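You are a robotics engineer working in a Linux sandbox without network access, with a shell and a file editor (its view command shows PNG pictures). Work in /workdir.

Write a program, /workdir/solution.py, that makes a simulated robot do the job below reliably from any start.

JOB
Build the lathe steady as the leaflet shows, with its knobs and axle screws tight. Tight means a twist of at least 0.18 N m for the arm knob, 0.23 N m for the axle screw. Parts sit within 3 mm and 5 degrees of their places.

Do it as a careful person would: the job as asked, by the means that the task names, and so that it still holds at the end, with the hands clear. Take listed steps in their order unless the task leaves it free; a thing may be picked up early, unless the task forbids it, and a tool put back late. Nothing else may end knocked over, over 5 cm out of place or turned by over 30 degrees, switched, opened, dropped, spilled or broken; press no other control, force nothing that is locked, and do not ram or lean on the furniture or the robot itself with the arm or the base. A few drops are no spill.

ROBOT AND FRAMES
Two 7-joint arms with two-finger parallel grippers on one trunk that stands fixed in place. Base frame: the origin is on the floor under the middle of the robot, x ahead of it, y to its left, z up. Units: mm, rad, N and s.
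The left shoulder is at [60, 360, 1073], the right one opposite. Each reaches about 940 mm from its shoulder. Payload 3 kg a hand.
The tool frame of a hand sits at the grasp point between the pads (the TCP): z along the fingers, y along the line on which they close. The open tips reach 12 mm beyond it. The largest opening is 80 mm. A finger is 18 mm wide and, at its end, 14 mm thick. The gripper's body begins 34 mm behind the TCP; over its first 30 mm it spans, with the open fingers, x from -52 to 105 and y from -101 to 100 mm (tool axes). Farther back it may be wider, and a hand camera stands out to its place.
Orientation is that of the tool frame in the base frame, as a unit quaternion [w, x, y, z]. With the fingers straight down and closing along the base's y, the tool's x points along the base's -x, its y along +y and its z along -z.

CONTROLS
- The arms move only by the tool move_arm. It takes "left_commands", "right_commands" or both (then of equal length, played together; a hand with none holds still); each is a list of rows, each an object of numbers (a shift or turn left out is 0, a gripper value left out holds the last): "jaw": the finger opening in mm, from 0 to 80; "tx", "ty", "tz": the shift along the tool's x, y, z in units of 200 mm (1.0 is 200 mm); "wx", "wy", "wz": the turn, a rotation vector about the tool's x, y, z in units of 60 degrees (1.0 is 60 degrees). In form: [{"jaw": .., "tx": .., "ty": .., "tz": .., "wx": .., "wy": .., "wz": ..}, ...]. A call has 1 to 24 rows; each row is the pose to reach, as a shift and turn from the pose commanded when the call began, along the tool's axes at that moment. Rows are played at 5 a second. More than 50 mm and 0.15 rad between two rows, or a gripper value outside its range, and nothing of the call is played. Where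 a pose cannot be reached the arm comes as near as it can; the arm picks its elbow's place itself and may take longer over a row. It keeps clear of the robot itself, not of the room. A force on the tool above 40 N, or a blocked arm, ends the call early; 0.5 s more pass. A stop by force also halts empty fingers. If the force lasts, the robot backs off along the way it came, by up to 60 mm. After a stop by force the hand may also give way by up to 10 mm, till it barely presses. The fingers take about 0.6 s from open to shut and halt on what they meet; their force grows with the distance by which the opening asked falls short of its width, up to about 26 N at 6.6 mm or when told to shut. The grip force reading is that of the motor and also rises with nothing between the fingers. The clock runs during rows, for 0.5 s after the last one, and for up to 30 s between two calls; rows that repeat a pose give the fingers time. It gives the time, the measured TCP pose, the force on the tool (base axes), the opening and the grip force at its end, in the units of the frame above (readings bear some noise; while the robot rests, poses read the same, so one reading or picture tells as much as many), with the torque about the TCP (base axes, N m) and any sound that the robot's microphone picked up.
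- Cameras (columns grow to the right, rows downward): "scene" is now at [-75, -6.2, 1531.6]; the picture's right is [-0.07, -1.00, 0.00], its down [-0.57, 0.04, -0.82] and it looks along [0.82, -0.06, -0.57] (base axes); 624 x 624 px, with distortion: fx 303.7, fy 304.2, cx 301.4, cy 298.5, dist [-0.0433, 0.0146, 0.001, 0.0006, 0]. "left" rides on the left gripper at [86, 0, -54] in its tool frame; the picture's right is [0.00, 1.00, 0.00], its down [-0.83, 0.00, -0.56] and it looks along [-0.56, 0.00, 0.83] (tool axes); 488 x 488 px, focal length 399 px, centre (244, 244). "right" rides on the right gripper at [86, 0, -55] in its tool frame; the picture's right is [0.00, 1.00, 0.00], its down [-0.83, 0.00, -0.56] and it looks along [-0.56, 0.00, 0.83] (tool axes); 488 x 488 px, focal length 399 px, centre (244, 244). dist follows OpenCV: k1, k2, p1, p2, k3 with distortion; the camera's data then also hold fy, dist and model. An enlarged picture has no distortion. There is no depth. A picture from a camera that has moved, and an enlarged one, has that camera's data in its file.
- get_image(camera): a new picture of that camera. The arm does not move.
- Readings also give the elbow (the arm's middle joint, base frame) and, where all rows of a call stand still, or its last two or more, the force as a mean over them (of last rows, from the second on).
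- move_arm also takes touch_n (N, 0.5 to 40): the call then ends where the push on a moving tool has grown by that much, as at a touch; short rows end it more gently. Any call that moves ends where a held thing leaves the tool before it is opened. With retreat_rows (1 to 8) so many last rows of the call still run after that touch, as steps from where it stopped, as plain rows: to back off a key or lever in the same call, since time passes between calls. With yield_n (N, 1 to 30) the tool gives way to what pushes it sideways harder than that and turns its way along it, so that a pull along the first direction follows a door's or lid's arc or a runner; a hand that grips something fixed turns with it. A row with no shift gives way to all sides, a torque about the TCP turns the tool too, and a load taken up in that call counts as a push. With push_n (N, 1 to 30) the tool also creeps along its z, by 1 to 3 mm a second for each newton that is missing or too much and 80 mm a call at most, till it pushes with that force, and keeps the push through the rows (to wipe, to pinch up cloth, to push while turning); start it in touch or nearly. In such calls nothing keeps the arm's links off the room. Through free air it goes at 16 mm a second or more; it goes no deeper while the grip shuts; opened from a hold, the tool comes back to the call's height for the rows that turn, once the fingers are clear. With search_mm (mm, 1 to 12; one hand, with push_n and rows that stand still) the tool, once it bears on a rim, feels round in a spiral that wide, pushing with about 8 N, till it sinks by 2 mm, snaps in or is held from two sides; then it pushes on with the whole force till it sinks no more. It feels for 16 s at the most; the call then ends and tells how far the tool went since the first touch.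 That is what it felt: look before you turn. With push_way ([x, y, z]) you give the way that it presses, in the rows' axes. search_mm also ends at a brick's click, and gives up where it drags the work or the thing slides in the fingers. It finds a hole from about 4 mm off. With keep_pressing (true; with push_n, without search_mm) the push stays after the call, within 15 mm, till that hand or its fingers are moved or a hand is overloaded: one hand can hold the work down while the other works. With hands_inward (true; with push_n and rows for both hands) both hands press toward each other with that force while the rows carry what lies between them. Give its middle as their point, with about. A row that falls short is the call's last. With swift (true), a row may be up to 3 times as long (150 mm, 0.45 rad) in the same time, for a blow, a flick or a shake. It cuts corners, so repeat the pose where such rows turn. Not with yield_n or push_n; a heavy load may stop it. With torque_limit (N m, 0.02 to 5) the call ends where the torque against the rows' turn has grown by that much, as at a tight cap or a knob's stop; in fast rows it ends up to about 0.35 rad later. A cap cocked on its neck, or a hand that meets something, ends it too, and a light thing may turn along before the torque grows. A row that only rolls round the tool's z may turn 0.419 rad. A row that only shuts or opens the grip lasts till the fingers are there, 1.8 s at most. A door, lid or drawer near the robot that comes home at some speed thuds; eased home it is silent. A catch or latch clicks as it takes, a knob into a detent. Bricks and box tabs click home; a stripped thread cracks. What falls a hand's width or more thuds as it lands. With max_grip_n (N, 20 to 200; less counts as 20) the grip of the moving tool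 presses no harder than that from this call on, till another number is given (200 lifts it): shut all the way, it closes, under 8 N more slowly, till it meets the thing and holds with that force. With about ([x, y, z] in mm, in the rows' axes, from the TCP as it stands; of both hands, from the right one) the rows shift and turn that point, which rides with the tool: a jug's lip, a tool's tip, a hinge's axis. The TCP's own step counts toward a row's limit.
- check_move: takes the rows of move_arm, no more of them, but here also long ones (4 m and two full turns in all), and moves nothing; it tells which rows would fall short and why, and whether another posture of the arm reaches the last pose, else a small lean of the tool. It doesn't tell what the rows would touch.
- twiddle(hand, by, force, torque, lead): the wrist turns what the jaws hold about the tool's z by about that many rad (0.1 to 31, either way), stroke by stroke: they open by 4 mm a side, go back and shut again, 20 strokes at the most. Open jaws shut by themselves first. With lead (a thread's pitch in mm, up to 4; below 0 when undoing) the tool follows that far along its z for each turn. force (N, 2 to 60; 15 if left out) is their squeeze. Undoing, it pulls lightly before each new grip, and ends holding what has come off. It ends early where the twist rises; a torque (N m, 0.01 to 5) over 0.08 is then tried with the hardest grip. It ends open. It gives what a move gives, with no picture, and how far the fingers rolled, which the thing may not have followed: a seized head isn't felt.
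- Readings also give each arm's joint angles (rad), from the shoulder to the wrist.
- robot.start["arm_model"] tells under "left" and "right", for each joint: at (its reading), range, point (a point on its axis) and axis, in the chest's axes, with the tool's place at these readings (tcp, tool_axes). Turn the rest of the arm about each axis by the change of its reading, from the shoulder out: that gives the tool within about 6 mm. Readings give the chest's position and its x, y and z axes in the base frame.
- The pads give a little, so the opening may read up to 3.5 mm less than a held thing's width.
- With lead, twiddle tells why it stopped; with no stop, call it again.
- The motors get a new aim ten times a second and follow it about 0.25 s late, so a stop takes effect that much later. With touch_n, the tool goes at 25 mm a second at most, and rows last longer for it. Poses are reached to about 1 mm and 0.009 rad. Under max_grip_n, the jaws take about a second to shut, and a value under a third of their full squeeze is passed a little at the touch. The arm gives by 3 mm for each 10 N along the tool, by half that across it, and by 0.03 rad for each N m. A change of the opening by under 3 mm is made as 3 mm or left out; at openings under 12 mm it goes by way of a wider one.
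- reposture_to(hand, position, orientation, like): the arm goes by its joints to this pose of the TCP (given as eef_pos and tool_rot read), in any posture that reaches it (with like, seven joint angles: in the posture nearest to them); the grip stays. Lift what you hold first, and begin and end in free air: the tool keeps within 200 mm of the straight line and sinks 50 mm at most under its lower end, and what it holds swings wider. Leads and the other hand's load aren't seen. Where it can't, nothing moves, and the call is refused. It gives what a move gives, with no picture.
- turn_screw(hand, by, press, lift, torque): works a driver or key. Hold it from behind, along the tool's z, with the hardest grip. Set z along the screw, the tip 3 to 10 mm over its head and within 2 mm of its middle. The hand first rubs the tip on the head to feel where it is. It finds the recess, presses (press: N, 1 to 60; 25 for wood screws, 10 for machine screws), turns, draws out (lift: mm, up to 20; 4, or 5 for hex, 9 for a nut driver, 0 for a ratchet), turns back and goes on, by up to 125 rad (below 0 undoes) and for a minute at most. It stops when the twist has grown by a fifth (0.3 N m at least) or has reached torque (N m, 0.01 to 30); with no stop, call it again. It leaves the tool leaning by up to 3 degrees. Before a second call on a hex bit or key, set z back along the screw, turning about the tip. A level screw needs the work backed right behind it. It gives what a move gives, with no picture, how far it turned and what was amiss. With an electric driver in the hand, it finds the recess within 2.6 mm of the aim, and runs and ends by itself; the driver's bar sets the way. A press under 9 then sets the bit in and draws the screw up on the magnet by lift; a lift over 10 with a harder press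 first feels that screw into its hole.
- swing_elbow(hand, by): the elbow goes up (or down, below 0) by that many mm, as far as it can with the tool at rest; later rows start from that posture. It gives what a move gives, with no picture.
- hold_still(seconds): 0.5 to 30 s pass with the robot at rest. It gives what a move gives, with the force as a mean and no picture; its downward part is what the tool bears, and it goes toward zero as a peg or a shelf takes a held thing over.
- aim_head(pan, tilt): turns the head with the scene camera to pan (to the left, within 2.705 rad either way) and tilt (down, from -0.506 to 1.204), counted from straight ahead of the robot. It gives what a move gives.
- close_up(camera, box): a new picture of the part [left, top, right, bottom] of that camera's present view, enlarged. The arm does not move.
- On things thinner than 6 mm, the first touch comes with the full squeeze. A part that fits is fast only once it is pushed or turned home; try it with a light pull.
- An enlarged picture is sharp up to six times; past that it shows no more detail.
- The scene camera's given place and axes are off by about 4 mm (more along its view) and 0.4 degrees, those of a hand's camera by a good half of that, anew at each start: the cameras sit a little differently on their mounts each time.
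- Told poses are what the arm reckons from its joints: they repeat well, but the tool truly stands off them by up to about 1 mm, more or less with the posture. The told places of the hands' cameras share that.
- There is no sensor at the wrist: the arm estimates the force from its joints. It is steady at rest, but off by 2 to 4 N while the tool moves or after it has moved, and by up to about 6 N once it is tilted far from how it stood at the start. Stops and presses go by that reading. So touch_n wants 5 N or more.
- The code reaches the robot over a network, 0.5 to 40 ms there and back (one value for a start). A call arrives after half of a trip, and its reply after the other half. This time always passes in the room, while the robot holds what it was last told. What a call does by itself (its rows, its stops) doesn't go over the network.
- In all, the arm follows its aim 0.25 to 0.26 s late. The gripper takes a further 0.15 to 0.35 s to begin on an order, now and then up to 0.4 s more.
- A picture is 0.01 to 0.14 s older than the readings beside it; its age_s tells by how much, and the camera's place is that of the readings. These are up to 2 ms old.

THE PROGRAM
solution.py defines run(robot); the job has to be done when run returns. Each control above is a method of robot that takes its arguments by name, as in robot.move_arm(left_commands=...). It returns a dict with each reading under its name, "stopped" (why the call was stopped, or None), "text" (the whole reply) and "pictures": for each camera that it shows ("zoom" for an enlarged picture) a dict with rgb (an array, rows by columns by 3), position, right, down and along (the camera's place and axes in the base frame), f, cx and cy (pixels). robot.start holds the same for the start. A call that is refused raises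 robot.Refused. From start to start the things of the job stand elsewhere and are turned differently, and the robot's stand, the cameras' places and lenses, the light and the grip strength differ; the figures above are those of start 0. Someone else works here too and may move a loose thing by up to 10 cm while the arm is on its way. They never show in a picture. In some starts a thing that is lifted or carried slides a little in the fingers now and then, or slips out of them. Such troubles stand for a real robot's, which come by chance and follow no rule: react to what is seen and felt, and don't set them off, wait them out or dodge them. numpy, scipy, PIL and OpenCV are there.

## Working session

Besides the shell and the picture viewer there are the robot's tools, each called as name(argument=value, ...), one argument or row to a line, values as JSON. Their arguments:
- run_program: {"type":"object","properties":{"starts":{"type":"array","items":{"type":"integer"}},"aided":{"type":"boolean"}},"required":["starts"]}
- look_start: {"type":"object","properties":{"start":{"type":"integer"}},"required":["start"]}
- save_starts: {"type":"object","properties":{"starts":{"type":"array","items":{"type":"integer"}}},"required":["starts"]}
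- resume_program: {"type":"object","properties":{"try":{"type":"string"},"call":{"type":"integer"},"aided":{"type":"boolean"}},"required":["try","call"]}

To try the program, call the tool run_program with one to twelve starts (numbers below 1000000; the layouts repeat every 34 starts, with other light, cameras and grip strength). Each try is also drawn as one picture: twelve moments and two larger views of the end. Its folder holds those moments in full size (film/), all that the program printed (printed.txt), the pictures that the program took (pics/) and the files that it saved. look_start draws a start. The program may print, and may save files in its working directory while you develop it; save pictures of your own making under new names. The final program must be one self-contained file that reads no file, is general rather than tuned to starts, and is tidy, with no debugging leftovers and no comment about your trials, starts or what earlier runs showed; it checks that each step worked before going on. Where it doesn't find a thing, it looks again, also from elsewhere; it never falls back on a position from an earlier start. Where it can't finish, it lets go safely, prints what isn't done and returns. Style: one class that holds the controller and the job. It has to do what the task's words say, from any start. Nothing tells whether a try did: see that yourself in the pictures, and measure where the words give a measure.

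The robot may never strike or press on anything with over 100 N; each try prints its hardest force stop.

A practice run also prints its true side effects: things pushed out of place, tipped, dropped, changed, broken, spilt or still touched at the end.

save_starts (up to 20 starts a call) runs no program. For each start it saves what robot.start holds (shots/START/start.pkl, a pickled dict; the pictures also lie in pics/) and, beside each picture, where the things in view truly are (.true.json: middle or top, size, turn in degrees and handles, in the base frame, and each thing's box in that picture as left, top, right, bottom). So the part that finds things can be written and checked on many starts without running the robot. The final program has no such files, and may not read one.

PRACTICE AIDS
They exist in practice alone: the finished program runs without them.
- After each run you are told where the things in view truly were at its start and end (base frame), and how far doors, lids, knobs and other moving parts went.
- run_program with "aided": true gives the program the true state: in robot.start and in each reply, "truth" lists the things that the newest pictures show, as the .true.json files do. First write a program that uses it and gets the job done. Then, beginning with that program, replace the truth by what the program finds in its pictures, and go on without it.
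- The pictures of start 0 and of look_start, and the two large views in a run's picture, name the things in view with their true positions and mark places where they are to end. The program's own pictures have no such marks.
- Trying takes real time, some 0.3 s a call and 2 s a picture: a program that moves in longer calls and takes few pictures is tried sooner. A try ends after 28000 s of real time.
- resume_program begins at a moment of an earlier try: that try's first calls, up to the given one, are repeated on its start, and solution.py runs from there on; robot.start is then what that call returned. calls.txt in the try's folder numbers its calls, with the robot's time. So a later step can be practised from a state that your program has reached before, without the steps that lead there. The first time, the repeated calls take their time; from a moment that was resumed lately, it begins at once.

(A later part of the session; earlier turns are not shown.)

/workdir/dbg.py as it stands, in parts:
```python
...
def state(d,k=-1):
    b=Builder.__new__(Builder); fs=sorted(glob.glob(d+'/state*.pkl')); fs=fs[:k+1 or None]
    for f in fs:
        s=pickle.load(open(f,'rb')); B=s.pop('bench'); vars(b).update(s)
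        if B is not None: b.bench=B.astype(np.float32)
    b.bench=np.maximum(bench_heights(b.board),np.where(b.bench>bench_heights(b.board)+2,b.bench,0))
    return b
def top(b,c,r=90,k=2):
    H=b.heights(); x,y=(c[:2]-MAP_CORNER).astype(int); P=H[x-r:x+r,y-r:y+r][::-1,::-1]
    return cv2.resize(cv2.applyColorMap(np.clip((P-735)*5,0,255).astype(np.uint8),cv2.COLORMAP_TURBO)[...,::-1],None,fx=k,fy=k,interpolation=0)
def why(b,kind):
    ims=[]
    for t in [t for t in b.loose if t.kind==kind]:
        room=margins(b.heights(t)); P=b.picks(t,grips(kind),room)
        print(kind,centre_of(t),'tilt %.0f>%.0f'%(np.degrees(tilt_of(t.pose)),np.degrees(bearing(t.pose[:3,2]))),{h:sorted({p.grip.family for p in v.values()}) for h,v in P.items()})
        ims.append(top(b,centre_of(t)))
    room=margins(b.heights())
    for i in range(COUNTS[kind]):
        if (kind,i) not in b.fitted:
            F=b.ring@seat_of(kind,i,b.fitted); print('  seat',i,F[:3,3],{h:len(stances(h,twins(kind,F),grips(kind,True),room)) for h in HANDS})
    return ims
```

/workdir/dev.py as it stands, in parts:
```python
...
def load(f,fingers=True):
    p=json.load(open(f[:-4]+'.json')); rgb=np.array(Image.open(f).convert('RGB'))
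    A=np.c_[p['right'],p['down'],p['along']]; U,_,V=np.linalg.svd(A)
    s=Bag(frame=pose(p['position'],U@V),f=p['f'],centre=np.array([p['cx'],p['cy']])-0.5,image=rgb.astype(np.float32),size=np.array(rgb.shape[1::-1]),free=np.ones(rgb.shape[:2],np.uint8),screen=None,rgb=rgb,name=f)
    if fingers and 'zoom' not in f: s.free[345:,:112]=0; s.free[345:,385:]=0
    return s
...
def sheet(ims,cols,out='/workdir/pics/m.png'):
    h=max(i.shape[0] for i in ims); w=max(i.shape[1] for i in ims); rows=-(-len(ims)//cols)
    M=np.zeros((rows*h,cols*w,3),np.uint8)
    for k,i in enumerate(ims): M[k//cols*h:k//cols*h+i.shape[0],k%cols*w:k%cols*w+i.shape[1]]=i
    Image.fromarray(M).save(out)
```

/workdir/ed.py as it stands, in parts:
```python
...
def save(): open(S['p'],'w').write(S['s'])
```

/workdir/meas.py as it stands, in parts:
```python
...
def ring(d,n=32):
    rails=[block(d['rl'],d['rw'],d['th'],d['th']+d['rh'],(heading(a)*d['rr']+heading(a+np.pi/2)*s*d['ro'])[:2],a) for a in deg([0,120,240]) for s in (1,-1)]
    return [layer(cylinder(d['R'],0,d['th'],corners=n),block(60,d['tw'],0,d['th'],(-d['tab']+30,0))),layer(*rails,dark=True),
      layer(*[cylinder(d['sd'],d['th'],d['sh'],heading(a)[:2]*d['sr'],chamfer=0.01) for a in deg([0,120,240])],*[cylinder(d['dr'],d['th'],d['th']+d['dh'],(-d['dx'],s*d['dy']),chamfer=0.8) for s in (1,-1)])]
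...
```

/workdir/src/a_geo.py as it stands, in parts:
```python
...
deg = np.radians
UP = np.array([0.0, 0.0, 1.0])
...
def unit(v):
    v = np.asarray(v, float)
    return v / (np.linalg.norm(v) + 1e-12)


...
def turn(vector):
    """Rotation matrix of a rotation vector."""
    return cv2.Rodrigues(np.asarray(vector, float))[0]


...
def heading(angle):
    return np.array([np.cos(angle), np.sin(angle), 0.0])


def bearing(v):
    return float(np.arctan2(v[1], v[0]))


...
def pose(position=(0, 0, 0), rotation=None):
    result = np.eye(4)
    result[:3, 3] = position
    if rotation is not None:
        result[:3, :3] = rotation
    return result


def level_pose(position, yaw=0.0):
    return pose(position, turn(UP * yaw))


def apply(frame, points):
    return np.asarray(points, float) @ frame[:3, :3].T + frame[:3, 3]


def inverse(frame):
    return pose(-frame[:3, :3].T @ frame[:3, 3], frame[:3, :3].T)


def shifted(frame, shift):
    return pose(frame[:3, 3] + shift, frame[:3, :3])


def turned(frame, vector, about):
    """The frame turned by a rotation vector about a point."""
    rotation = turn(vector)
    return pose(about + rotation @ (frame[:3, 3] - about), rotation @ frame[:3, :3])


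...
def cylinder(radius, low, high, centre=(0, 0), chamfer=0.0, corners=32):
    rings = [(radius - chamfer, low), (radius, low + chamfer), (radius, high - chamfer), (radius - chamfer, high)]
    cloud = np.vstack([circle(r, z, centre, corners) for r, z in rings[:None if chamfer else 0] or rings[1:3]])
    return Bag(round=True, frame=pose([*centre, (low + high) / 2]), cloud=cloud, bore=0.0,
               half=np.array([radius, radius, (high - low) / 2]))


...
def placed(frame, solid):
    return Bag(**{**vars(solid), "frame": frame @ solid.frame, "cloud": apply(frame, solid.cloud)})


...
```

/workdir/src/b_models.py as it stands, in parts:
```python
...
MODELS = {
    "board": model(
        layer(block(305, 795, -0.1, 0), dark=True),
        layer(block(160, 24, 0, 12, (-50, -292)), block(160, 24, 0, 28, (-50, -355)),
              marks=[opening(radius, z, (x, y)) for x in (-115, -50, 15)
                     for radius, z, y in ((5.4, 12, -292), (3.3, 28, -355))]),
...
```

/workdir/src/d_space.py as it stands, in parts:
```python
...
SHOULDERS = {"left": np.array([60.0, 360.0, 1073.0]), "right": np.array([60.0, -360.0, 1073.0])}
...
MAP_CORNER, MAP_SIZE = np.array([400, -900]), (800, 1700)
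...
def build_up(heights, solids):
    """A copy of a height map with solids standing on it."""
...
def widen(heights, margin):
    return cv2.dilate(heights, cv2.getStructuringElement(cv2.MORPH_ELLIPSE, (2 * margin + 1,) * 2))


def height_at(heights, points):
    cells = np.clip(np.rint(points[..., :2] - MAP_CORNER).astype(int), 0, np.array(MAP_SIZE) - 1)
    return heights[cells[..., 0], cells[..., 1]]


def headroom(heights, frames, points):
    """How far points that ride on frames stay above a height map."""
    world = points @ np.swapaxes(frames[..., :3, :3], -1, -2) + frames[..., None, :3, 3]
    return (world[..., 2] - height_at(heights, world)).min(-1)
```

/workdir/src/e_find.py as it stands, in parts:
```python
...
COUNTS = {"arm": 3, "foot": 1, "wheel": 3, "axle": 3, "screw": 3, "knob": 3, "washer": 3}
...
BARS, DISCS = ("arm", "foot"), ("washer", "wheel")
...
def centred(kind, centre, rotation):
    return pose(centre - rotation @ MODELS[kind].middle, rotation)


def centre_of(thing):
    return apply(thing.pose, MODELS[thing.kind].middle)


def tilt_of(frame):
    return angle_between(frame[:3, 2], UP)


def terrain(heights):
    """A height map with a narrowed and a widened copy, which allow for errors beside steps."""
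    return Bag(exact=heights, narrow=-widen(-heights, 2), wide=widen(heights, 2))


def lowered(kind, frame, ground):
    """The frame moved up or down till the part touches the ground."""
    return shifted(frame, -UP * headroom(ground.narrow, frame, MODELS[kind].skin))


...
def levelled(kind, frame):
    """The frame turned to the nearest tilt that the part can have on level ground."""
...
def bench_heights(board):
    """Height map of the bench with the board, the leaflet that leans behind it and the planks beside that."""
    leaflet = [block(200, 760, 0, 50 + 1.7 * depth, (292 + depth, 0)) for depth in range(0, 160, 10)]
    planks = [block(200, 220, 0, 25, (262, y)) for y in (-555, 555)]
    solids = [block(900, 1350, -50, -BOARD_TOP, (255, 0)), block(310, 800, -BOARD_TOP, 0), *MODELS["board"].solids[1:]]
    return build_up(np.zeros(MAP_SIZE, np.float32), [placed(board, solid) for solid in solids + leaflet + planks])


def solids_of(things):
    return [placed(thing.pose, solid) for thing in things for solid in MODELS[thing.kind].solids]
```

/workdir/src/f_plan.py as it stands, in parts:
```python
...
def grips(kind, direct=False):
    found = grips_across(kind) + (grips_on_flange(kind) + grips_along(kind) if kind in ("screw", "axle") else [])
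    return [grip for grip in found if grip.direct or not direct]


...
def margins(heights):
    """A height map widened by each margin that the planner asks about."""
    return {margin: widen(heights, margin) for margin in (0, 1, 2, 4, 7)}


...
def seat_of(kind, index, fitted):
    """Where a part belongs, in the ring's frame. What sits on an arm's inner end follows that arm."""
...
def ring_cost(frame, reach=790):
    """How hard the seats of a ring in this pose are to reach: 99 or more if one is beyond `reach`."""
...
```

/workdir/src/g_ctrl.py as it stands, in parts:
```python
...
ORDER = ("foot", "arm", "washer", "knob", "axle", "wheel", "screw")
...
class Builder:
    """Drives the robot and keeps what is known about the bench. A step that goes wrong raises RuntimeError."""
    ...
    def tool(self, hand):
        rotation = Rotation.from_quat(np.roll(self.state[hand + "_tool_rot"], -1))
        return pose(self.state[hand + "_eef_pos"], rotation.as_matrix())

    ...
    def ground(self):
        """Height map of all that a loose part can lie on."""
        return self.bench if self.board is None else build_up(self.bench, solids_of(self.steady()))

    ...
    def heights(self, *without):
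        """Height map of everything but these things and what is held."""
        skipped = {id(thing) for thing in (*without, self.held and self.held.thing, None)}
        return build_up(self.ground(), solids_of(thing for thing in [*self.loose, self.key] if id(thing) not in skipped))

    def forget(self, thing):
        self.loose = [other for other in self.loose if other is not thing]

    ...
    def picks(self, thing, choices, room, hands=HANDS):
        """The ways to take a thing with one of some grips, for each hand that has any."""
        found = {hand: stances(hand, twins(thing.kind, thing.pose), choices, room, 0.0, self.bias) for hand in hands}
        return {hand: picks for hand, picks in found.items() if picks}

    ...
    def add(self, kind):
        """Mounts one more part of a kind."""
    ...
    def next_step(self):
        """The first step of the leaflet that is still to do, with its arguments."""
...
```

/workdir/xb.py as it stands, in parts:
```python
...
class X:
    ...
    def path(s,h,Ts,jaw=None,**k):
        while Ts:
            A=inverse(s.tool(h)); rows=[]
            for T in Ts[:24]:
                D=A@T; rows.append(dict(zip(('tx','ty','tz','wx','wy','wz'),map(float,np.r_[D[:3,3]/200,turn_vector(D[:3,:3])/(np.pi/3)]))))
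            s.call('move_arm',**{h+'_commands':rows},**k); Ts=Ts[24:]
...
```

View /workdir/pics/m.png

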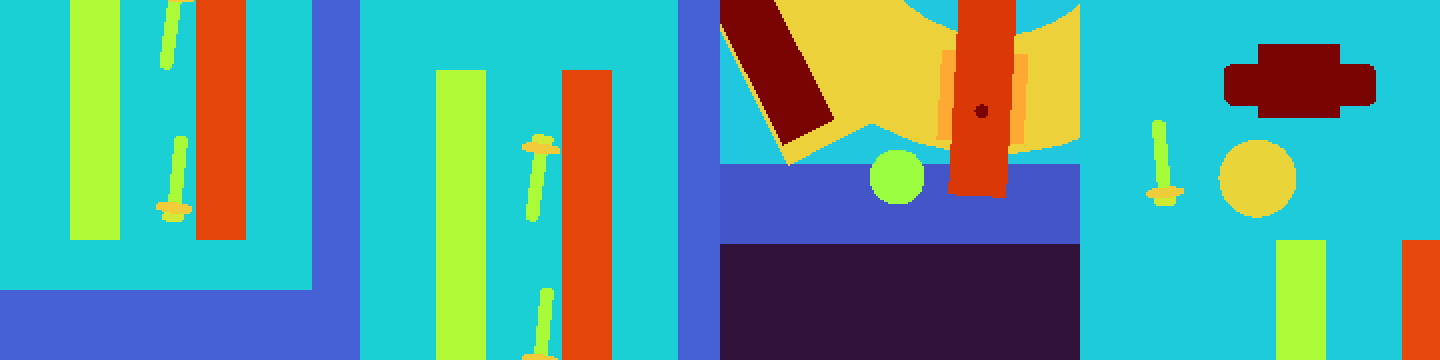

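```bash
cd /workdir && cat > /tmp/t4.py <<'EOF'
exec(open('/workdir/dbg.py').read())
import collections
S={}
for n in (4,11,12,13,14,15,16,17):
    s=pickle.load(open(f'/workdir/pics/scene{n}.pkl','rb')); S[n]=(s.board,s.things,s.key)
for r in ('024_start0','026_start1','026_start3','026_start5','026_start18'):
    try: b=state('/workdir/runs/'+r,0); S[r]=(b.board,b.loose,b.key)
    except Exception as e: print(r,e)
im=np.full((560,1300,3),255,np.uint8)
def px(p): return (int(650-p[1]*1.15),int(280-p[0]*1.15))
for s in MODELS['board'].solids+[placed(level_pose([0,-12.5,0],-np.pi/2),s) for s in MODELS['ring'].solids]: cv2.polylines(im,[cv2.convexHull(np.array([px(p) for p in s.cloud]))],True,(0,0,0))
col=dict(arm=(220,120,80),foot=(160,130,0),washer=(0,160,255),knob=(0,0,0),axle=(200,170,0),wheel=(255,60,0),screw=(120,0,200))
T=collections.defaultdict(list)
for n,(B,things,key) in S.items():
    print(n,B[:3,3],'%.1f'%np.degrees(bearing(B[:3,0])),'key',apply(inverse(B),key.pose[:3,3]))
    for t in things:
        F=inverse(B)@t.pose; T[t.kind].append((*apply(F,MODELS[t.kind].middle).round(),round(np.degrees(tilt_of(F))),round(np.degrees(bearing(F[:3,0] if t.kind in BARS else F[:3,2])))))
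        for s in MODELS[t.kind].solids: cv2.polylines(im,[cv2.convexHull(np.array([px(p) for p in apply(F,s.cloud)]))],True,col[t.kind])
for k,v in T.items(): v=np.array(v); print(k,len(v),'x',np.percentile(v[:,0],[0,25,50,75,100]),'y',np.percentile(v[:,1],[0,25,50,75,100]),'tilts',sorted(v[:,3].astype(int))[len(v)//2:] if k!='screw' else sorted(v[:,3].astype(int)))
print(np.array(T['arm']).astype(int).tolist()); print(np.array(T['foot']).astype(int).tolist())
Image.fromarray(im).save('/workdir/pics/m.png'); pickle.dump(S,open('/workdir/pics/known.pkl','wb'))
EOF
python3 /tmp/t4.py 2>&1 | sed 's/np.int64(\([0-9-]*\))/\1/g'; grep "steady ring" all_truth.txt | awk '{print $3,$4}' | tr '\n' ' '
```

```text
4 [ 755.53 -150.44  749.11] -0.1 key [ 108. -291.    2.]
11 [755.57 -99.93 749.31] -0.1 key [ 108. -291.    2.]
12 [754.27 -50.36 748.53] -0.1 key [ 108. -291.    2.]
13 [754.7  -51.06 748.45] 0.0 key [ 108. -291.    2.]
14 [755.08 -50.2  748.94] 0.0 key [ 108. -291.    2.]
15 [755.27 -50.66 748.75] 0.0 key [ 108. -291.    2.]
16 [755.02 -49.58 749.18] -0.0 key [ 108. -291.    2.]
17 [ 755.34 -100.66  748.69] -0.1 key [ 108. -291.    2.]
024_start0 [755.22 -50.6  748.95] 0.1 key [ 110.27 -289.17    2.58]
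026_start1 [755.12 -49.74 748.63] 0.0 key [ 110.14 -289.22    2.63]
026_start3 [754.95 -49.79 749.02] 0.0 key [ 110.64 -288.74    2.89]
026_start5 [761.13 -54.59 749.37] -0.1 key [ 110.63 -288.75    2.47]
026_start18 [754.85 -50.22 749.42] -0.1 key [ 110.82 -289.21    2.36]
arm 39 x [-154.  -116.   -61.   -16.5   75. ] y [254.  324.5 325.  363.  446. ] tilts [0, 0, 0, 0, 0, 0, 0, 0, 0, 0, 0, 0, 1, 4, 4, 6, 7, 7, 8, 8]
foot 13 x [-77.  50.  59.  59.  96.] y [223. 303. 325. 326. 448.] tilts [0, 0, 0, 0, 0, 0, 0]
wheel 39 x [-163.  -119.5  -49.     9.   165. ] y [-452. -407. -256. -232. -219.] tilts [0, 0, 0, 0, 0, 0, 0, 0, 0, 0, 0, 0, 0, 0, 19, 23, 25, 25, 26, 27]
axle 39 x [-184.   -85.5  -15.    52.    99. ] y [-452.  -426.5 -381.  -312.5 -217. ] tilts [0, 0, 0, 0, 0, 0, 0, 0, 0, 0, 0, 0, 2, 99, 99, 99, 99, 99, 99, 99]
screw 38 x [-163.   -127.5   -27.5    50.75  100.  ] y [-454.   -411.25 -347.   -269.75 -214.  ] tilts [76, 77, 77, 78, 80, 80, 80, 80, 80, 80, 80, 80, 80, 80, 80, 80, 80, 80, 80, 80, 80, 80, 80, 80, 80, 80, 80, 80, 80, 80, 80, 93, 95, 95, 98, 100, 103, 106]
knob 37 x [-138.   58.   92.  120.  164.] y [169. 239. 318. 410. 449.] tilts [0, 0, 0, 0, 0, 0, 0, 0, 0, 0, 0, 0, 0, 0, 0, 0, 0, 53, 90]
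washer 39 x [-169.  -158.5  -51.    29.   163. ] y [ -3.  166.5 179.  202.5 342. ] tilts [0, 0, 0, 0, 0, 0, 0, 0, 0, 26, 27, 28, 28, 29, 29, 30, 39, 39, 39, 46]
[[-109, 254, 6, 0, 85], [-9, 295, 6, 0, 86], [-32, 446, -3, 0, -158], [-61, 324, 6, 0, -90], [0, 324, 6, 0, -90], [-121, 324, 6, 1, -90], [-61, 326, 6, 0, -90], [-121, 326, 7, 4, -90], [75, 439, -1, 6, 27], [-24, 314, 6, 0, -112], [-28, 443, -3, 0, -3], [-151, 278, 6, 0, 118], [1, 326, 6, 0, -90], [-54, 343, 7, 4, 103], [-129, 407, 6, 8, 79], [-60, 325, 6, 0, -90], [1, 325, 6, 0, -90], [-154, 418, 4, 7, 111], [-60, 325, 6, 0, -90], [1, 325, 6, 0, -90], [-62, 445, -3, 0, 4], [-60, 325, 6, 0, -90], [-96, 436, -3, 0, -170], [-120, 325, 6, 0, -90], [-59, 324, 6, 0, -90], [1, 324, 6, 0, -90], [-125, 422, 4, 7, 88], [-60, 326, 6, 0, -90], [-120, 325, 6, 0, -90], [0, 326, 6, 0, -90], [-61, 325, 6, 0, -90], [-143, 383, 6, 0, 103], [0, 325, 6, 0, -90], [-61, 325, 6, 0, -90], [-74, 444, -3, 0, 180], [-112, 284, 6, 0, -97], [-61, 325, 6, 0, -90], [-1, 325, 6, 0, -90], [-138, 333, 8, 8, 95]]
[[60, 325, 15, 0, -90], [-77, 421, 6, 0, -176], [59, 326, 15, 0, 90], [61, 326, 15, 0, 90], [59, 223, 15, 0, -102], [58, 448, 6, 0, 5], [56, 303, 15, 0, 98], [-1, 297, 15, 0, -74], [50, 313, 15, 0, -91], [-45, 428, 6, 0, 11], [59, 325, 15, 0, 90], [59, 324, 15, 0, 90], [96, 255, 15, 0, 98]]
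[755.0, -50.0, [755.0, -50.0, [755.0, -50.0, [755.0, -50.0, [755.0, -150.0, [762.0, -55.0, [755.0, -50.0, [755.0, -50.0, [755.0, -50.0, [755.0, -50.0, [755.0, -50.0, [755.0, -101.0, [755.0, -51.0, [755.0, -50.0, [755.0, -50.0, [755.0, -50.0, [755.0, -50.0, [755.0, -100.0, [755.0, -50.0, [755.0, -50.0, 
```

View /workdir/pics/m.png

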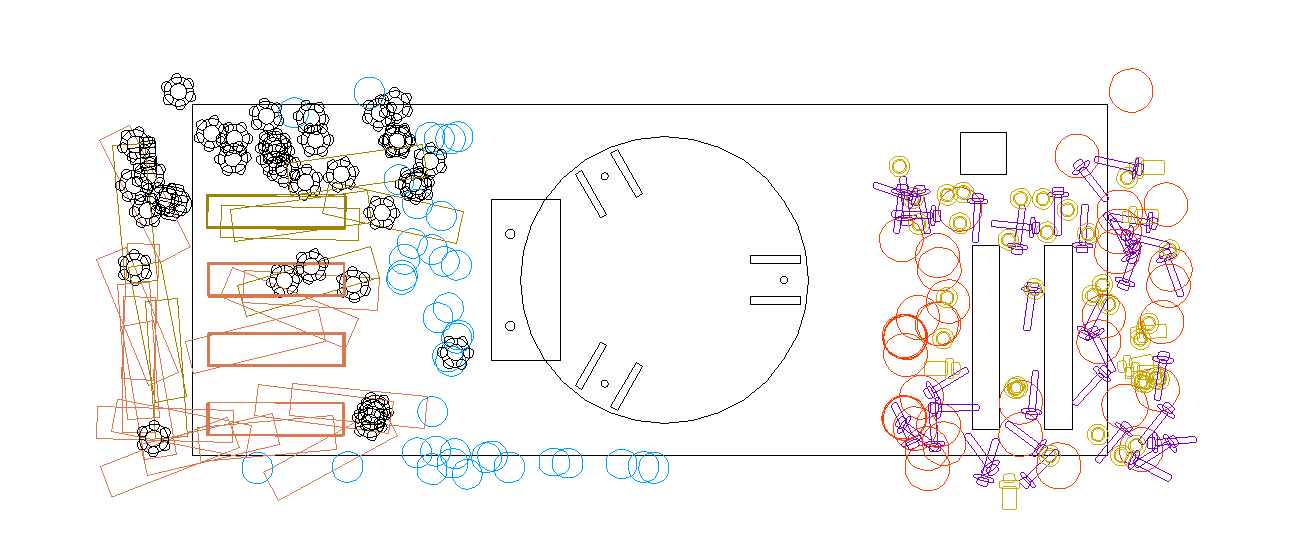

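```bash
cd /workdir && mkdir -p gen && cat > gen.py <<'EOF'
# random layouts like the known ones -> gen/N.pkl
exec(open('/workdir/dbg.py').read())
S=pickle.load(open('/workdir/pics/known.pkl','rb'))
P={k:[(inverse(B)@t.pose) for B,T,_ in S.values() for t in T if t.kind==k] for k in COUNTS}
def settle(kind,F,H):
    sk=MODELS[kind].skin; com=UP*{'screw':26,'axle':12.5,'knob':13}.get(kind,MODELS[kind].middle[2])
    def low(F): return shifted(F,-UP*headroom(H,F,sk))
    F=low(F)
    for step in (4,1.5,.5):
        for _ in range(25):
            G=min((low(turned(F,heading(a)*deg(step),apply(F,com))) for a in deg(np.arange(0,360,22.5))),key=lambda G:apply(G,com)[2])
            if apply(G,com)[2]>apply(F,com)[2]-.005: break
            F=G
    return F
def make(n):
    r=np.random.default_rng(n); B=pose([755+r.choice([0,0,0,0,0,7]),r.choice([-50,-50,-50,-50,-50,-100,-100,-150]),749]); ring=Bag(kind='ring',pose=B@level_pose([0,-12.5,0],-np.pi/2))
    key=Bag(kind='key',pose=turned(B@level_pose([110,-289,2.5],np.pi/2),heading(r.uniform(0,7))*deg(2),apply(B,[110,-289,22])),stowed=True); H=bench_heights(B); things=[]
    for kind in COUNTS:
        for _ in range(COUNTS[kind]):
            busy=widen(build_up(np.zeros(MAP_SIZE,np.float32),solids_of([*things,key,ring])+[placed(B,MODELS['board'].solids[-1]),placed(ring.pose,cylinder(120,0,18))]),3)
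            while True:
                like=P[kind][r.integers(len(P[kind]))]; c=apply(like,MODELS[kind].middle)
                if kind in BARS: same=abs(abs(c[1]-325))<3; c=c+r.normal(0,12,3)*(not same); R=turn(UP*(bearing(like[:3,0])+r.normal(0,.15)*(not same)))
                else:
                    c=c+r.normal(0,14,3); c[0]=max(c[0],-178 if kind!='washer' else -169)
                    tilt=r.choice({'axle':[0]*9+[99]*2,'knob':[0]*16+[53,90],'screw':[80]}.get(kind,[0])); R=turn(UP*r.uniform(0,7))@turn([0,deg(tilt),0])@turn(UP*deg(30))
                F=centred(kind,apply(B,c),R); pts=apply(F,MODELS[kind].skin); under=height_at(H,pts)
                if height_at(busy,pts).any() or under.min()<700 or under.max()>(762 if kind=='screw' and r.random()<.7 else 750): continue
                F=settle(kind,F,H); pts=apply(F,MODELS[kind].skin)
                if height_at(busy,pts).any() or height_at(H,pts).min()<700 or kind=='axle' and 8<np.degrees(tilt_of(F))<60: continue
                things.append(Bag(kind=kind,pose=F,merit=1.)); break
    return Bag(board=B,ring=ring,key=key,things=things)
for n in range(int(sys.argv[1]),int(sys.argv[2])): pickle.dump(make(n),open(f'/workdir/gen/{n}.pkl','wb'))
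EOF
cat > plansim.py <<'EOF'
# planner only: python3 plansim.py files...
exec(open('/workdir/dbg.py').read())
class Sim(Builder):
    def __init__(s,S):
        s.board=S.board; s.ring=s.home=S.ring.pose; s.key=S.key; s.loose=[Bag(**vars(t)) for t in S.things]; s.bench=bench_heights(s.board)
        s.held=s.attempt=s.unchecked=None; s.fitted={}; s.snug=set(); s.tight=set(); s.flops=[]; s.resets=[]; s.notes=[]; s.unsure=False
    def pick(s,thing,stance):
        s.thing=thing
        if stance.cost>14: s.notes.append('tight-%s:%.0f'%(thing.kind,stance.cost))
        return True
    def set_down(s,stance): t=s.thing; s.notes.append(t.kind[:2]); t.pose=lowered(t.kind,stance.tool@stance.grip.part,terrain(s.ground()))
    def mount(s,index,stance): k=s.thing.kind; s.forget(s.thing); s.fitted[k,index]=seat_of(k,index,s.fitted); s.tight.add((k,index)); s.snug.add((k,index))
    def push(s,thing,push):
        s.notes.append('PUSH-'+thing.kind); s.flops.append(push.tool); way=(push.end-push.tool)[:3,3]
        thing.pose=lowered(thing.kind,levelled(thing.kind,shifted(thing.pose,unit(way)*(np.linalg.norm(way)-3))),terrain(s.ground()))
    def slide_ring(s,goal): s.ring=goal; s.notes.append('slide')
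    def search_for(s,kind): pass
    def take_key(s): pass
def sim(f):
    b=Sim(pickle.load(open(f,'rb'))); t=time.process_time(); res='ok'
    try:
        for _ in range(60):
            step,*a=b.next_step()
            if step.__name__=='tighten_screw': break
            step(*a)
    except RuntimeError as e:
        res='FAIL '+str(e); pickle.dump({k:v for k,v in vars(b).items() if k!='bench'},open('/tmp/fail_%s'%os.path.basename(f),'wb'))
    print(os.path.basename(f),res,'%.0fs'%(time.process_time()-t),*b.notes,flush=True)
if __name__=='__main__':
    for f in sys.argv[1:]: sim(f)
EOF
cat > plansims.sh <<'EOF'
export OMP_NUM_THREADS=1
for n in "$@"; do echo gen/$n.pkl; done | xargs -P2 -n3 python3 plansim.py 2>&1
EOF
chmod +x plansims.sh; export OMP_NUM_THREADS=1; (python3 gen.py 0 60 & python3 gen.py 60 120; wait); time timeout 500 ./plansims.sh $(seq 0 29)
```

```text
0.pkl FAIL the ring has no room to move 0s
3.pkl FAIL no wheel can be taken as it lies 4s slide ar wa wa kn kn
Traceback (most recent call last):
  File "/workdir/plansim.py", line 30, in <module>
    for f in sys.argv[1:]: sim(f)
                           ~~~^^^
  File "/workdir/plansim.py", line 23, in sim
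    step,*a=b.next_step()
    ^^^^^^^
TypeError: cannot unpack non-iterable NoneType object
Traceback (most recent call last):
  File "/workdir/plansim.py", line 30, in <module>
    for f in sys.argv[1:]: sim(f)
                           ~~~^^^
  File "/workdir/plansim.py", line 23, in sim
    step,*a=b.next_step()
    ^^^^^^^
TypeError: cannot unpack non-iterable NoneType object
9.pkl FAIL no foot can be taken as it lies 7s slide wa
Traceback (most recent call last):
  File "/workdir/plansim.py", line 30, in <module>
    for f in sys.argv[1:]: sim(f)
                           ~~~^^^
  File "/workdir/plansim.py", line 23, in sim
    step,*a=b.next_step()
    ^^^^^^^
TypeError: cannot unpack non-iterable NoneType object
10.pkl FAIL no washer can be taken as it lies 9s slide ar ar kn
Traceback (most recent call last):
  File "/workdir/plansim.py", line 30, in <module>
    for f in sys.argv[1:]: sim(f)
                           ~~~^^^
  File "/workdir/plansim.py", line 23, in sim
    step,*a=b.next_step()
    ^^^^^^^
TypeError: cannot unpack non-iterable NoneType object
15.pkl FAIL the ring has no room to move 0s
11.pkl FAIL no wheel can be taken as it lies 8s slide ar wa kn kn ax wh sc
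18.pkl FAIL the ring has no room to move 0s
16.pkl FAIL no wheel can be taken as it lies 8s wa slide ar kn kn ax wh sc sc
Traceback (most recent call last):
  File "/workdir/plansim.py", line 30, in <module>
    for f in sys.argv[1:]: sim(f)
                           ~~~^^^
  File "/workdir/plansim.py", line 23, in sim
    step,*a=b.next_step()
    ^^^^^^^
TypeError: cannot unpack non-iterable NoneType object
17.pkl FAIL no washer can be taken as it lies 2s slide ar ar wa
Traceback (most recent call last):
  File "/workdir/plansim.py", line 30, in <module>
    for f in sys.argv[1:]: sim(f)
                           ~~~^^^
  File "/workdir/plansim.py", line 23, in sim
    step,*a=b.next_step()
    ^^^^^^^
TypeError: cannot unpack non-iterable NoneType object
21.pkl FAIL no screw can be taken as it lies 10s slide ar wa kn kn kn ax wh sc
Traceback (most recent call last):
  File "/workdir/plansim.py", line 30, in <module>
    for f in sys.argv[1:]: sim(f)
                           ~~~^^^
  File "/workdir/plansim.py", line 23, in sim
    step,*a=b.next_step()
    ^^^^^^^
TypeError: cannot unpack non-iterable NoneType object
27.pkl FAIL no washer can be taken as it lies 12s wa slide ar ar kn kn
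Traceback (most recent call last):
  File "/workdir/plansim.py", line 30, in <module>
    for f in sys.argv[1:]: sim(f)
                           ~~~^^^
  File "/workdir/plansim.py", line 23, in sim
    step,*a=b.next_step()
    ^^^^^^^
TypeError: cannot unpack non-iterable NoneType object
real	1m19.788s
user	2m14.623s
sys	0m5.016s
```

```bash
cd /workdir && sed -i "s/s.tight.add((k,index)); s.snug/s.tight.update([(k,index)]*(k=='knob')); s.snug/" plansim.py && cat > fails.py <<'EOF'
exec(open('/workdir/dbg.py').read())
def load_fail(f):
    b=Builder.__new__(Builder); vars(b).update(pickle.load(open(f,'rb'))); b.bench=bench_heights(b.board); return b
if __name__=='__main__':
    ims=[]
    for f in sorted(glob.glob('/tmp/fail_*.pkl'),key=lambda f:int(''.join(c for c in f if c.isdigit()))):
        b=load_fail(f); n=f[10:-4]
        if ring_cost(b.ring,798)>=99: print(n,'ring',b.board[:3,3]); continue
        kind=next(k for k in ORDER if sum(q[0]==k for q in b.fitted)<COUNTS[k])
        for t in [t for t in b.loose if t.kind==kind]:
            P=b.picks(t,grips(kind),margins(b.heights(t))); c=centre_of(t)
            print(n,kind,c.round(),apply(inverse(b.board),c).round(),'tilt %.0f>%.0f'%(np.degrees(tilt_of(t.pose)),np.degrees(bearing(t.pose[:3,2]))),{h:sorted({p.grip.family for p in v.values()}) for h,v in P.items()})
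            im=top(b,c,75).copy(); cv2.putText(im,n+' '+kind,(4,16),0,.55,(255,255,255),2); ims.append(im)
    if ims: sheet(ims[:30],6)
EOF
rm -f /tmp/fail_*; time timeout 560 ./plansims.sh $(seq 0 59) > /tmp/ps.txt; grep -c ok /tmp/ps.txt; grep -v " ok" /tmp/ps.txt; grep -c PUSH /tmp/ps.txt; python3 fails.py
```

```text
24
0.pkl FAIL the ring has no room to move 0s
3.pkl FAIL no wheel can be taken as it lies 4s slide ar wa wa kn kn
2.pkl FAIL the ring has no room to move 0s
5.pkl FAIL no washer can be taken as it lies 4s slide ar ar wa kn
9.pkl FAIL no foot can be taken as it lies 6s slide wa
7.pkl FAIL the ring has no room to move 0s
10.pkl FAIL no washer can be taken as it lies 9s slide ar ar kn
11.pkl FAIL no wheel can be taken as it lies 8s slide ar wa kn kn ax wh sc
15.pkl FAIL the ring has no room to move 0s
13.pkl FAIL the ring has no room to move 0s
16.pkl FAIL no wheel can be taken as it lies 7s wa slide ar kn kn ax wh sc sc
18.pkl FAIL the ring has no room to move 0s
17.pkl FAIL no washer can be taken as it lies 2s slide ar ar wa
20.pkl FAIL the ring has no room to move 0s
21.pkl FAIL no screw can be taken as it lies 9s slide ar wa kn kn kn ax wh sc
26.pkl FAIL the ring has no room to move 0s
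23.pkl FAIL no wheel can be taken as it lies 13s wa slide ar ar ar kn kn ax sc PUSH-wheel
27.pkl FAIL no washer can be taken as it lies 11s wa slide ar ar kn kn
31.pkl FAIL no axle can be taken as it lies 10s slide ar wa wa kn kn ax ax sc
29.pkl FAIL the ring has no room to move 0s
32.pkl FAIL the ring has no room to move 0s
33.pkl FAIL the ring has no room to move 0s
35.pkl FAIL no knob can be taken as it lies 4s wa slide ar wa kn kn
39.pkl FAIL the ring has no room to move 0s
40.pkl FAIL no knob can be taken as it lies 4s slide ar ar wa wa kn kn
38.pkl FAIL no washer can be taken as it lies 4s slide ar wa kn kn
45.pkl FAIL the ring has no room to move 0s
43.pkl FAIL no arm can be taken as it lies 3s slide
46.pkl FAIL no axle can be taken as it lies 13s wa slide PUSH-foot ar ar wa kn kn kn ax sc wh
49.pkl FAIL no screw can be taken as it lies 10s wa wa slide ar kn kn kn ax ax sc
51.pkl FAIL no washer can be taken as it lies 8s slide fo PUSH-arm ar wa
52.pkl FAIL the ring has no room to move 0s
50.pkl FAIL no knob can be taken as it lies 6s slide ar ar wa wa
54.pkl FAIL no screw can be taken as it lies 7s slide ar wa kn ax sc sc
55.pkl FAIL the ring has no room to move 0s
57.pkl FAIL no washer can be taken as it lies 8s slide fo ar ar wa wa kn
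15
0 ring [ 762. -100.  749.]
2 ring [762. -50. 749.]
3 wheel [ 921. -459.  753.] [ 166. -409.    4.] tilt 15>-37 {}
5 washer [911. 134. 753.] [156. 234.   4.] tilt 16>-4 {}
7 ring [ 762. -100.  749.]
9 foot [853. 137. 764.] [ 98. 237.  15.] tilt 0>0 {}
10 washer [890.  35. 754.] [135. 185.   4.] tilt 0>0 {}
11 wheel [ 825. -314.  758.] [  70. -264.    9.] tilt 0>0 {}
13 ring [ 762. -100.  749.]
15 ring [ 762. -100.  749.]
16 wheel [ 858. -409.  758.] [ 103. -359.    9.] tilt 0>0 {}
17 washer [586. -96. 744.] [-169.    4.   -4.] tilt 0>0 {}
18 ring [762. -50. 749.]
20 ring [762. -50. 749.]
21 screw [ 811. -419.  755.] [  56. -319.    6.] tilt 80>-3 {}
21 screw [ 826. -371.  755.] [  71. -271.    6.] tilt 80>-102 {}
23 wheel [ 864. -453.  758.] [ 109. -353.    9.] tilt 0>0 {}
26 ring [762. -50. 749.]
27 washer [888.  83. 754.] [133. 183.   4.] tilt 0>0 {}
29 ring [762. -50. 749.]
31 axle [ 831. -438.  764.] [  76. -288.   15.] tilt 0>0 {}
32 ring [762. -50. 749.]
33 ring [762. -50. 749.]
35 knob [946. 353. 751.] [191. 403.   2.] tilt 0>0 {}
38 washer [920. 256. 749.] [165. 306.   0.] tilt 24>-1 {}
39 ring [762. -50. 749.]
40 knob [927. 126. 752.] [172. 226.   3.] tilt 49>-180 {}
43 arm [648. 312. 752.] [-107.  412.    3.] tilt 23>97 {}
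45 ring [762. -50. 749.]
46 axle [ 820. -436.  757.] [  65. -286.    8.] tilt 99>18 {}
49 screw [ 827. -394.  755.] [  72. -344.    6.] tilt 80>14 {}
50 knob [906.  87. 760.] [151. 187.  11.] tilt 0>0 {}
51 washer [875.   4. 754.] [120. 154.   4.] tilt 0>0 {}
52 ring [762. -50. 749.]
54 screw [ 831. -385.  755.] [  76. -335.    6.] tilt 80>60 {}
55 ring [ 762. -100.  749.]
57 washer [898.  47. 754.] [143. 147.   4.] tilt 0>0 {}
real	3m18.830s
user	6m3.665s
sys	0m12.360s
```

View /workdir/pics/m.png

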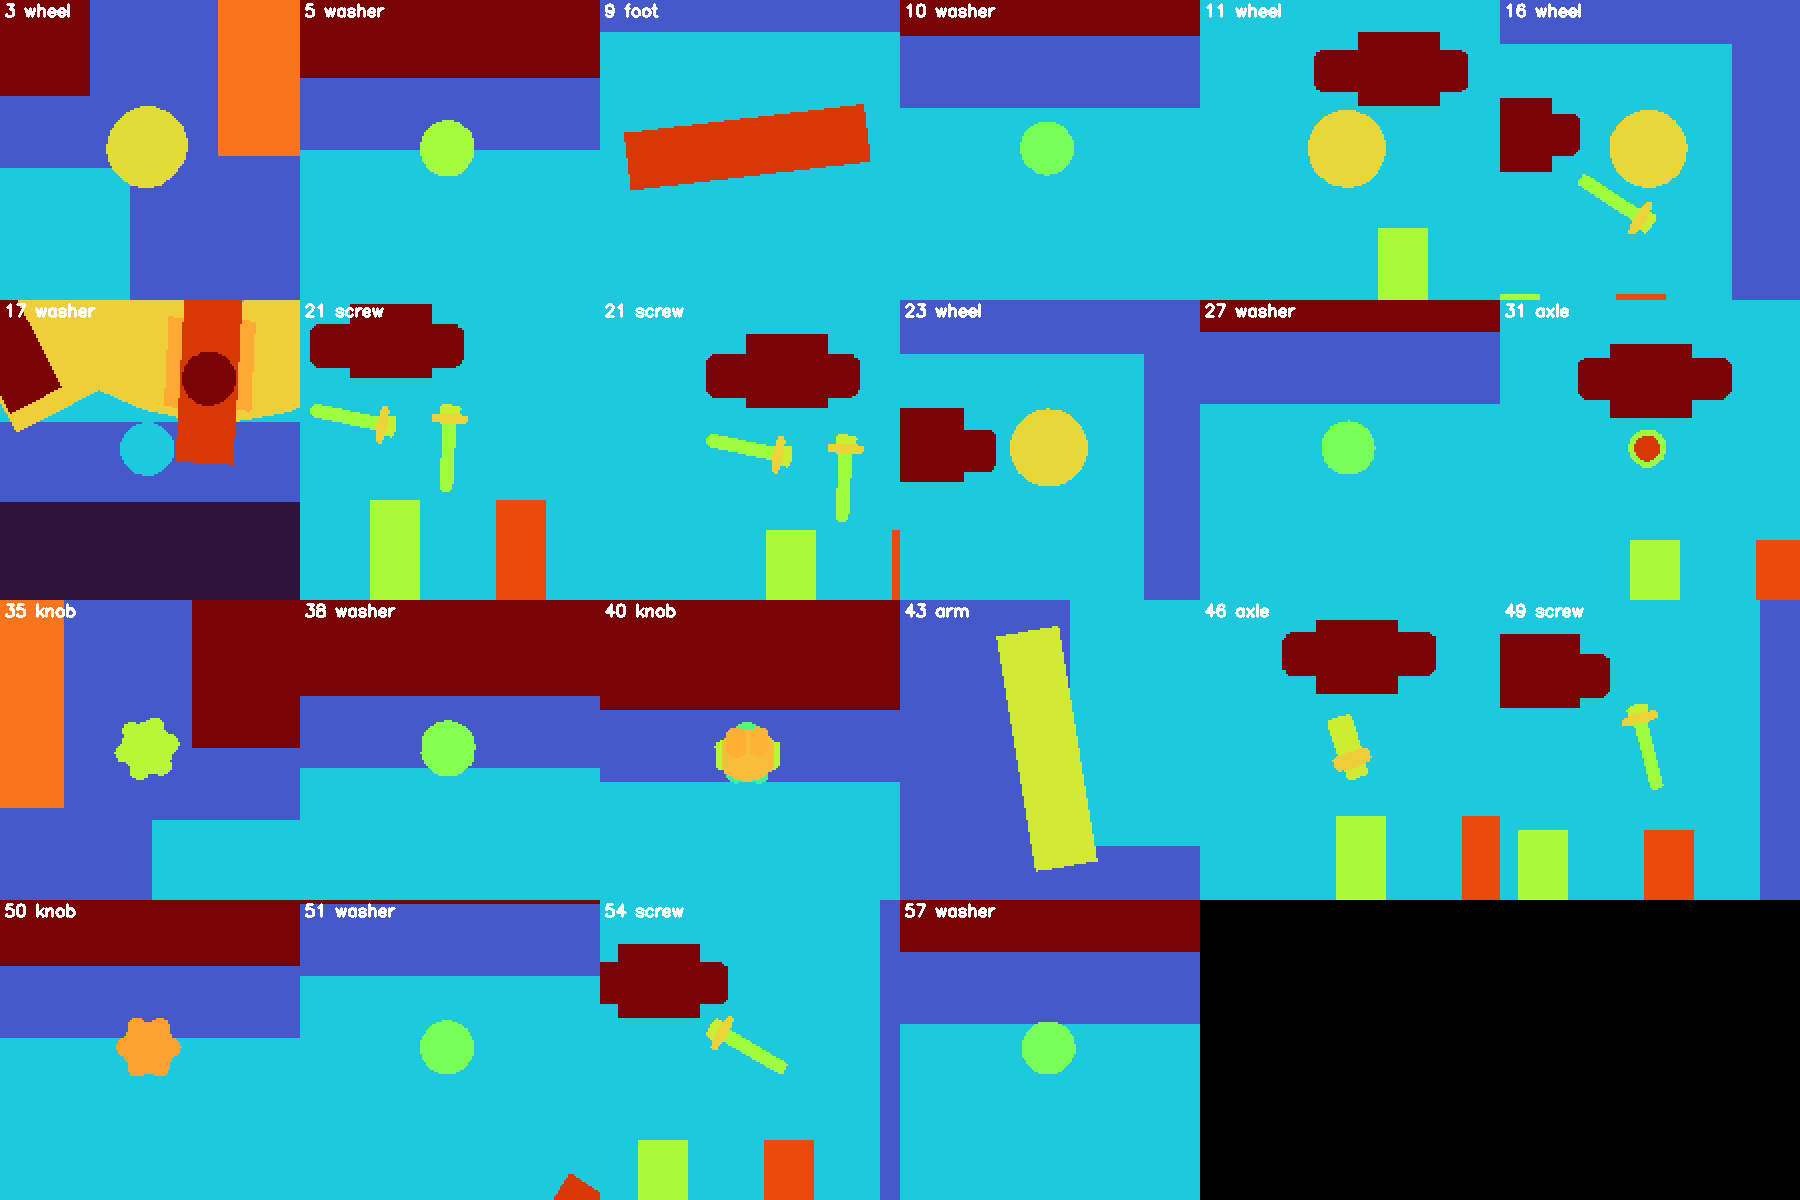

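```bash
cd /workdir && cat > /tmp/t5.py <<'EOF'
exec(open('/workdir/dbg.py').read())
S=pickle.load(open('/workdir/pics/known.pkl','rb'))
st=pickle.load(open('/workdir/shots/0/start.pkl','rb'))
for j in (st['arm_model']['left']['joints'] if 'joints' in st['arm_model']['left'] else [st['arm_model']['left']]): print(j)
far=[]
for n,(B,things,key) in S.items():
    n=str(n).split('start')[-1]
    if n=='18': things=things+[Bag(kind='knob',pose=centred('knob',np.array([930,163,755.]),turn(UP*deg(150))@turn([0,deg(89),0])@turn(UP*deg(30))),merit=1),Bag(kind='screw',pose=centred('screw',np.array([697,-337,765.]),turn(UP*deg(82))@turn([0,deg(95),0])),merit=1)]
    print(n,{k:sum(t.kind==k for t in things) for k in COUNTS if sum(t.kind==k for t in things)!=COUNTS[k]})
    far+=[(round(min(np.linalg.norm(centre_of(t)-s) for s in SHOULDERS.values())),round(min(np.linalg.norm((centre_of(t)-s)[:2]) for s in SHOULDERS.values())),n,t.kind,centre_of(t).round()) for t in things]
    pickle.dump(Bag(board=B,ring=Bag(kind='ring',pose=B@level_pose([0,-12.5,0],-np.pi/2)),key=Bag(kind='key',pose=B@level_pose([110,-289,2.5],np.pi/2),stowed=True),things=things),open(f'/workdir/gen/{1000+int(n)}.pkl','wb'))
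for f in sorted(far,key=lambda f:-f[0])[:14]: print(*f)
EOF
python3 /tmp/t5.py; ./plansims.sh 1000 1001 1003 1005 1018; cat kin.py | head -40
```

```text
{'at': [0.35762, 0.09879, 0.08535, 1.93906, -0.00768, 1.10322, 0.44995], 'range': [[-2.86234, 2.86234], [-1.72788, 1.72788], [-2.86234, 2.86234], [0.10472, 3.03687], [-2.86234, 2.86234], [-0.57596, 3.12414], [-3.64774, 2.07694]], 'point': [[60.0, 360.0, 0.0], [60.0, 360.0, 0.0], [89.2, 349.1, 314.5], [163.3, 313.9, 306.4], [506.4, 150.4, 207.3], [506.4, 150.4, 207.3], [585.8, 112.2, 100.4]], 'axis': [[0.0, 0.0, -1.0], [0.3501, 0.9367, 0.0], [-0.0923, 0.0345, -0.9951], [0.4283, 0.9036, -0.0084], [-0.8054, 0.3859, 0.4499], [0.4314, 0.9022, -0.0015], [-0.0001, 0.0018, 1.0]], 'slides': [False, False, False, False, False, False, False], 'tcp': [585.8, 112.0, 0.4], 'tool_axes': [[-1.0, -0.004, -0.0001], [-0.004, 1.0, -0.0018], [0.0001, -0.0018, -1.0]]}
4 {}
11 {}
12 {}
13 {}
14 {}
15 {}
16 {}
17 {}
0 {'knob': 2}
1 {}
3 {}
5 {}
18 {}
947 892 18 knob [930. 163. 755.]
932 874 18 washer [918. 193. 750.]
926 867 1 wheel [ 920. -468.  748.]
922 868 14 knob [907. 171. 760.]
920 862 11 knob [920. 310. 751.]
920 863 11 washer [880.  91. 754.]
914 859 15 knob [900. 185. 760.]
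912 855 3 washer [880. 117. 754.]
909 851 12 washer [877. 123. 753.]
907 849 15 washer [878. 133. 753.]
907 851 5 knob [903. 240. 760.]
905 846 0 washer [900. 259. 753.]
897 841 12 knob [897. 283. 760.]
895 839 16 knob [877. 170. 760.]
1005.pkl FAIL the ring has no room to move 0s
1000.pkl FAIL no knob can be taken as it lies 3s slide ar wa kn kn
1018.pkl FAIL no washer can be taken as it lies 3s slide fo ar
1001.pkl FAIL no wheel can be taken as it lies 5s slide ar wa kn kn ax ax
1003.pkl ok 7s slide ar ar wa kn kn ax ax ax wh sc sc
import numpy as np, pickle
from scipy.spatial.transform import Rotation as Rot
S=pickle.load(open('/workdir/shots/0/start.pkl','rb'))
CH=np.array([0,0,1072.9])
def rot(a,t):
    K=np.array([[0,-a[2],a[1]],[a[2],0,-a[0]],[-a[1],a[0],0]]); return np.eye(3)+np.sin(t)*K+(1-np.cos(t))*K@K
class Arm:
    def __init__(s,m):
        s.at=np.array(m['at']); s.rng=np.array(m['range']); s.pt=np.array(m['point'])+CH; s.ax=np.array(m['axis']); s.ax/=np.linalg.norm(s.ax,axis=1)[:,None]
        s.tcp=np.array(m['tcp'])+CH; s.R=np.array(m['tool_axes']).T
    def fk(s,q):
        R=np.eye(3); t=np.zeros(3); P=[];A=[]
        for i in range(7):
            P.append(R@s.pt[i]+t); A.append(R@s.ax[i])
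            Ri=rot(s.ax[i],q[i]-s.at[i]); t=t+R@(s.pt[i]-Ri@s.pt[i]); R=R@Ri
        return R@s.tcp+t,R@s.R,np.array(P),np.array(A)
    def ik(s,p,R,q0,n=80):
        q=np.array(q0,float)
        for _ in range(n):
            x,Rx,P,A=s.fk(q)
            e=np.r_[(p-x)/300,Rot.from_matrix(R@Rx.T).as_rotvec()]
            if np.abs(e).max()<1e-3: return q,True
            J=np.vstack([np.cross(A,x-P).T/300,A.T])
            dq=J.T@np.linalg.solve(J@J.T+1e-3*np.eye(6),e)
            dq*=min(1,0.4/np.abs(dq).max())
            q=np.clip(q+dq,s.rng[:,0]+0.03,s.rng[:,1]-0.03)
        return q,False
ARM={h:Arm(S['arm_model'][h]) for h in ('left','right')}
DOWN=np.diag([-1.,1,-1])
def ori(yaw=0,pitch=0):
    return Rot.from_euler('z',yaw,degrees=True).as_matrix()@Rot.from_euler('y',pitch,degrees=True).as_matrix()@DOWN
if __name__=='__main__':
    for h in ARM:
        a=ARM[h]
        print(h,a.fk(np.zeros(7))[:3])
    for h in ARM:
      a=ARM[h]
      for z in (760,900,1000):
        print(h,'z',z,'max x for y')
        out=[]
```

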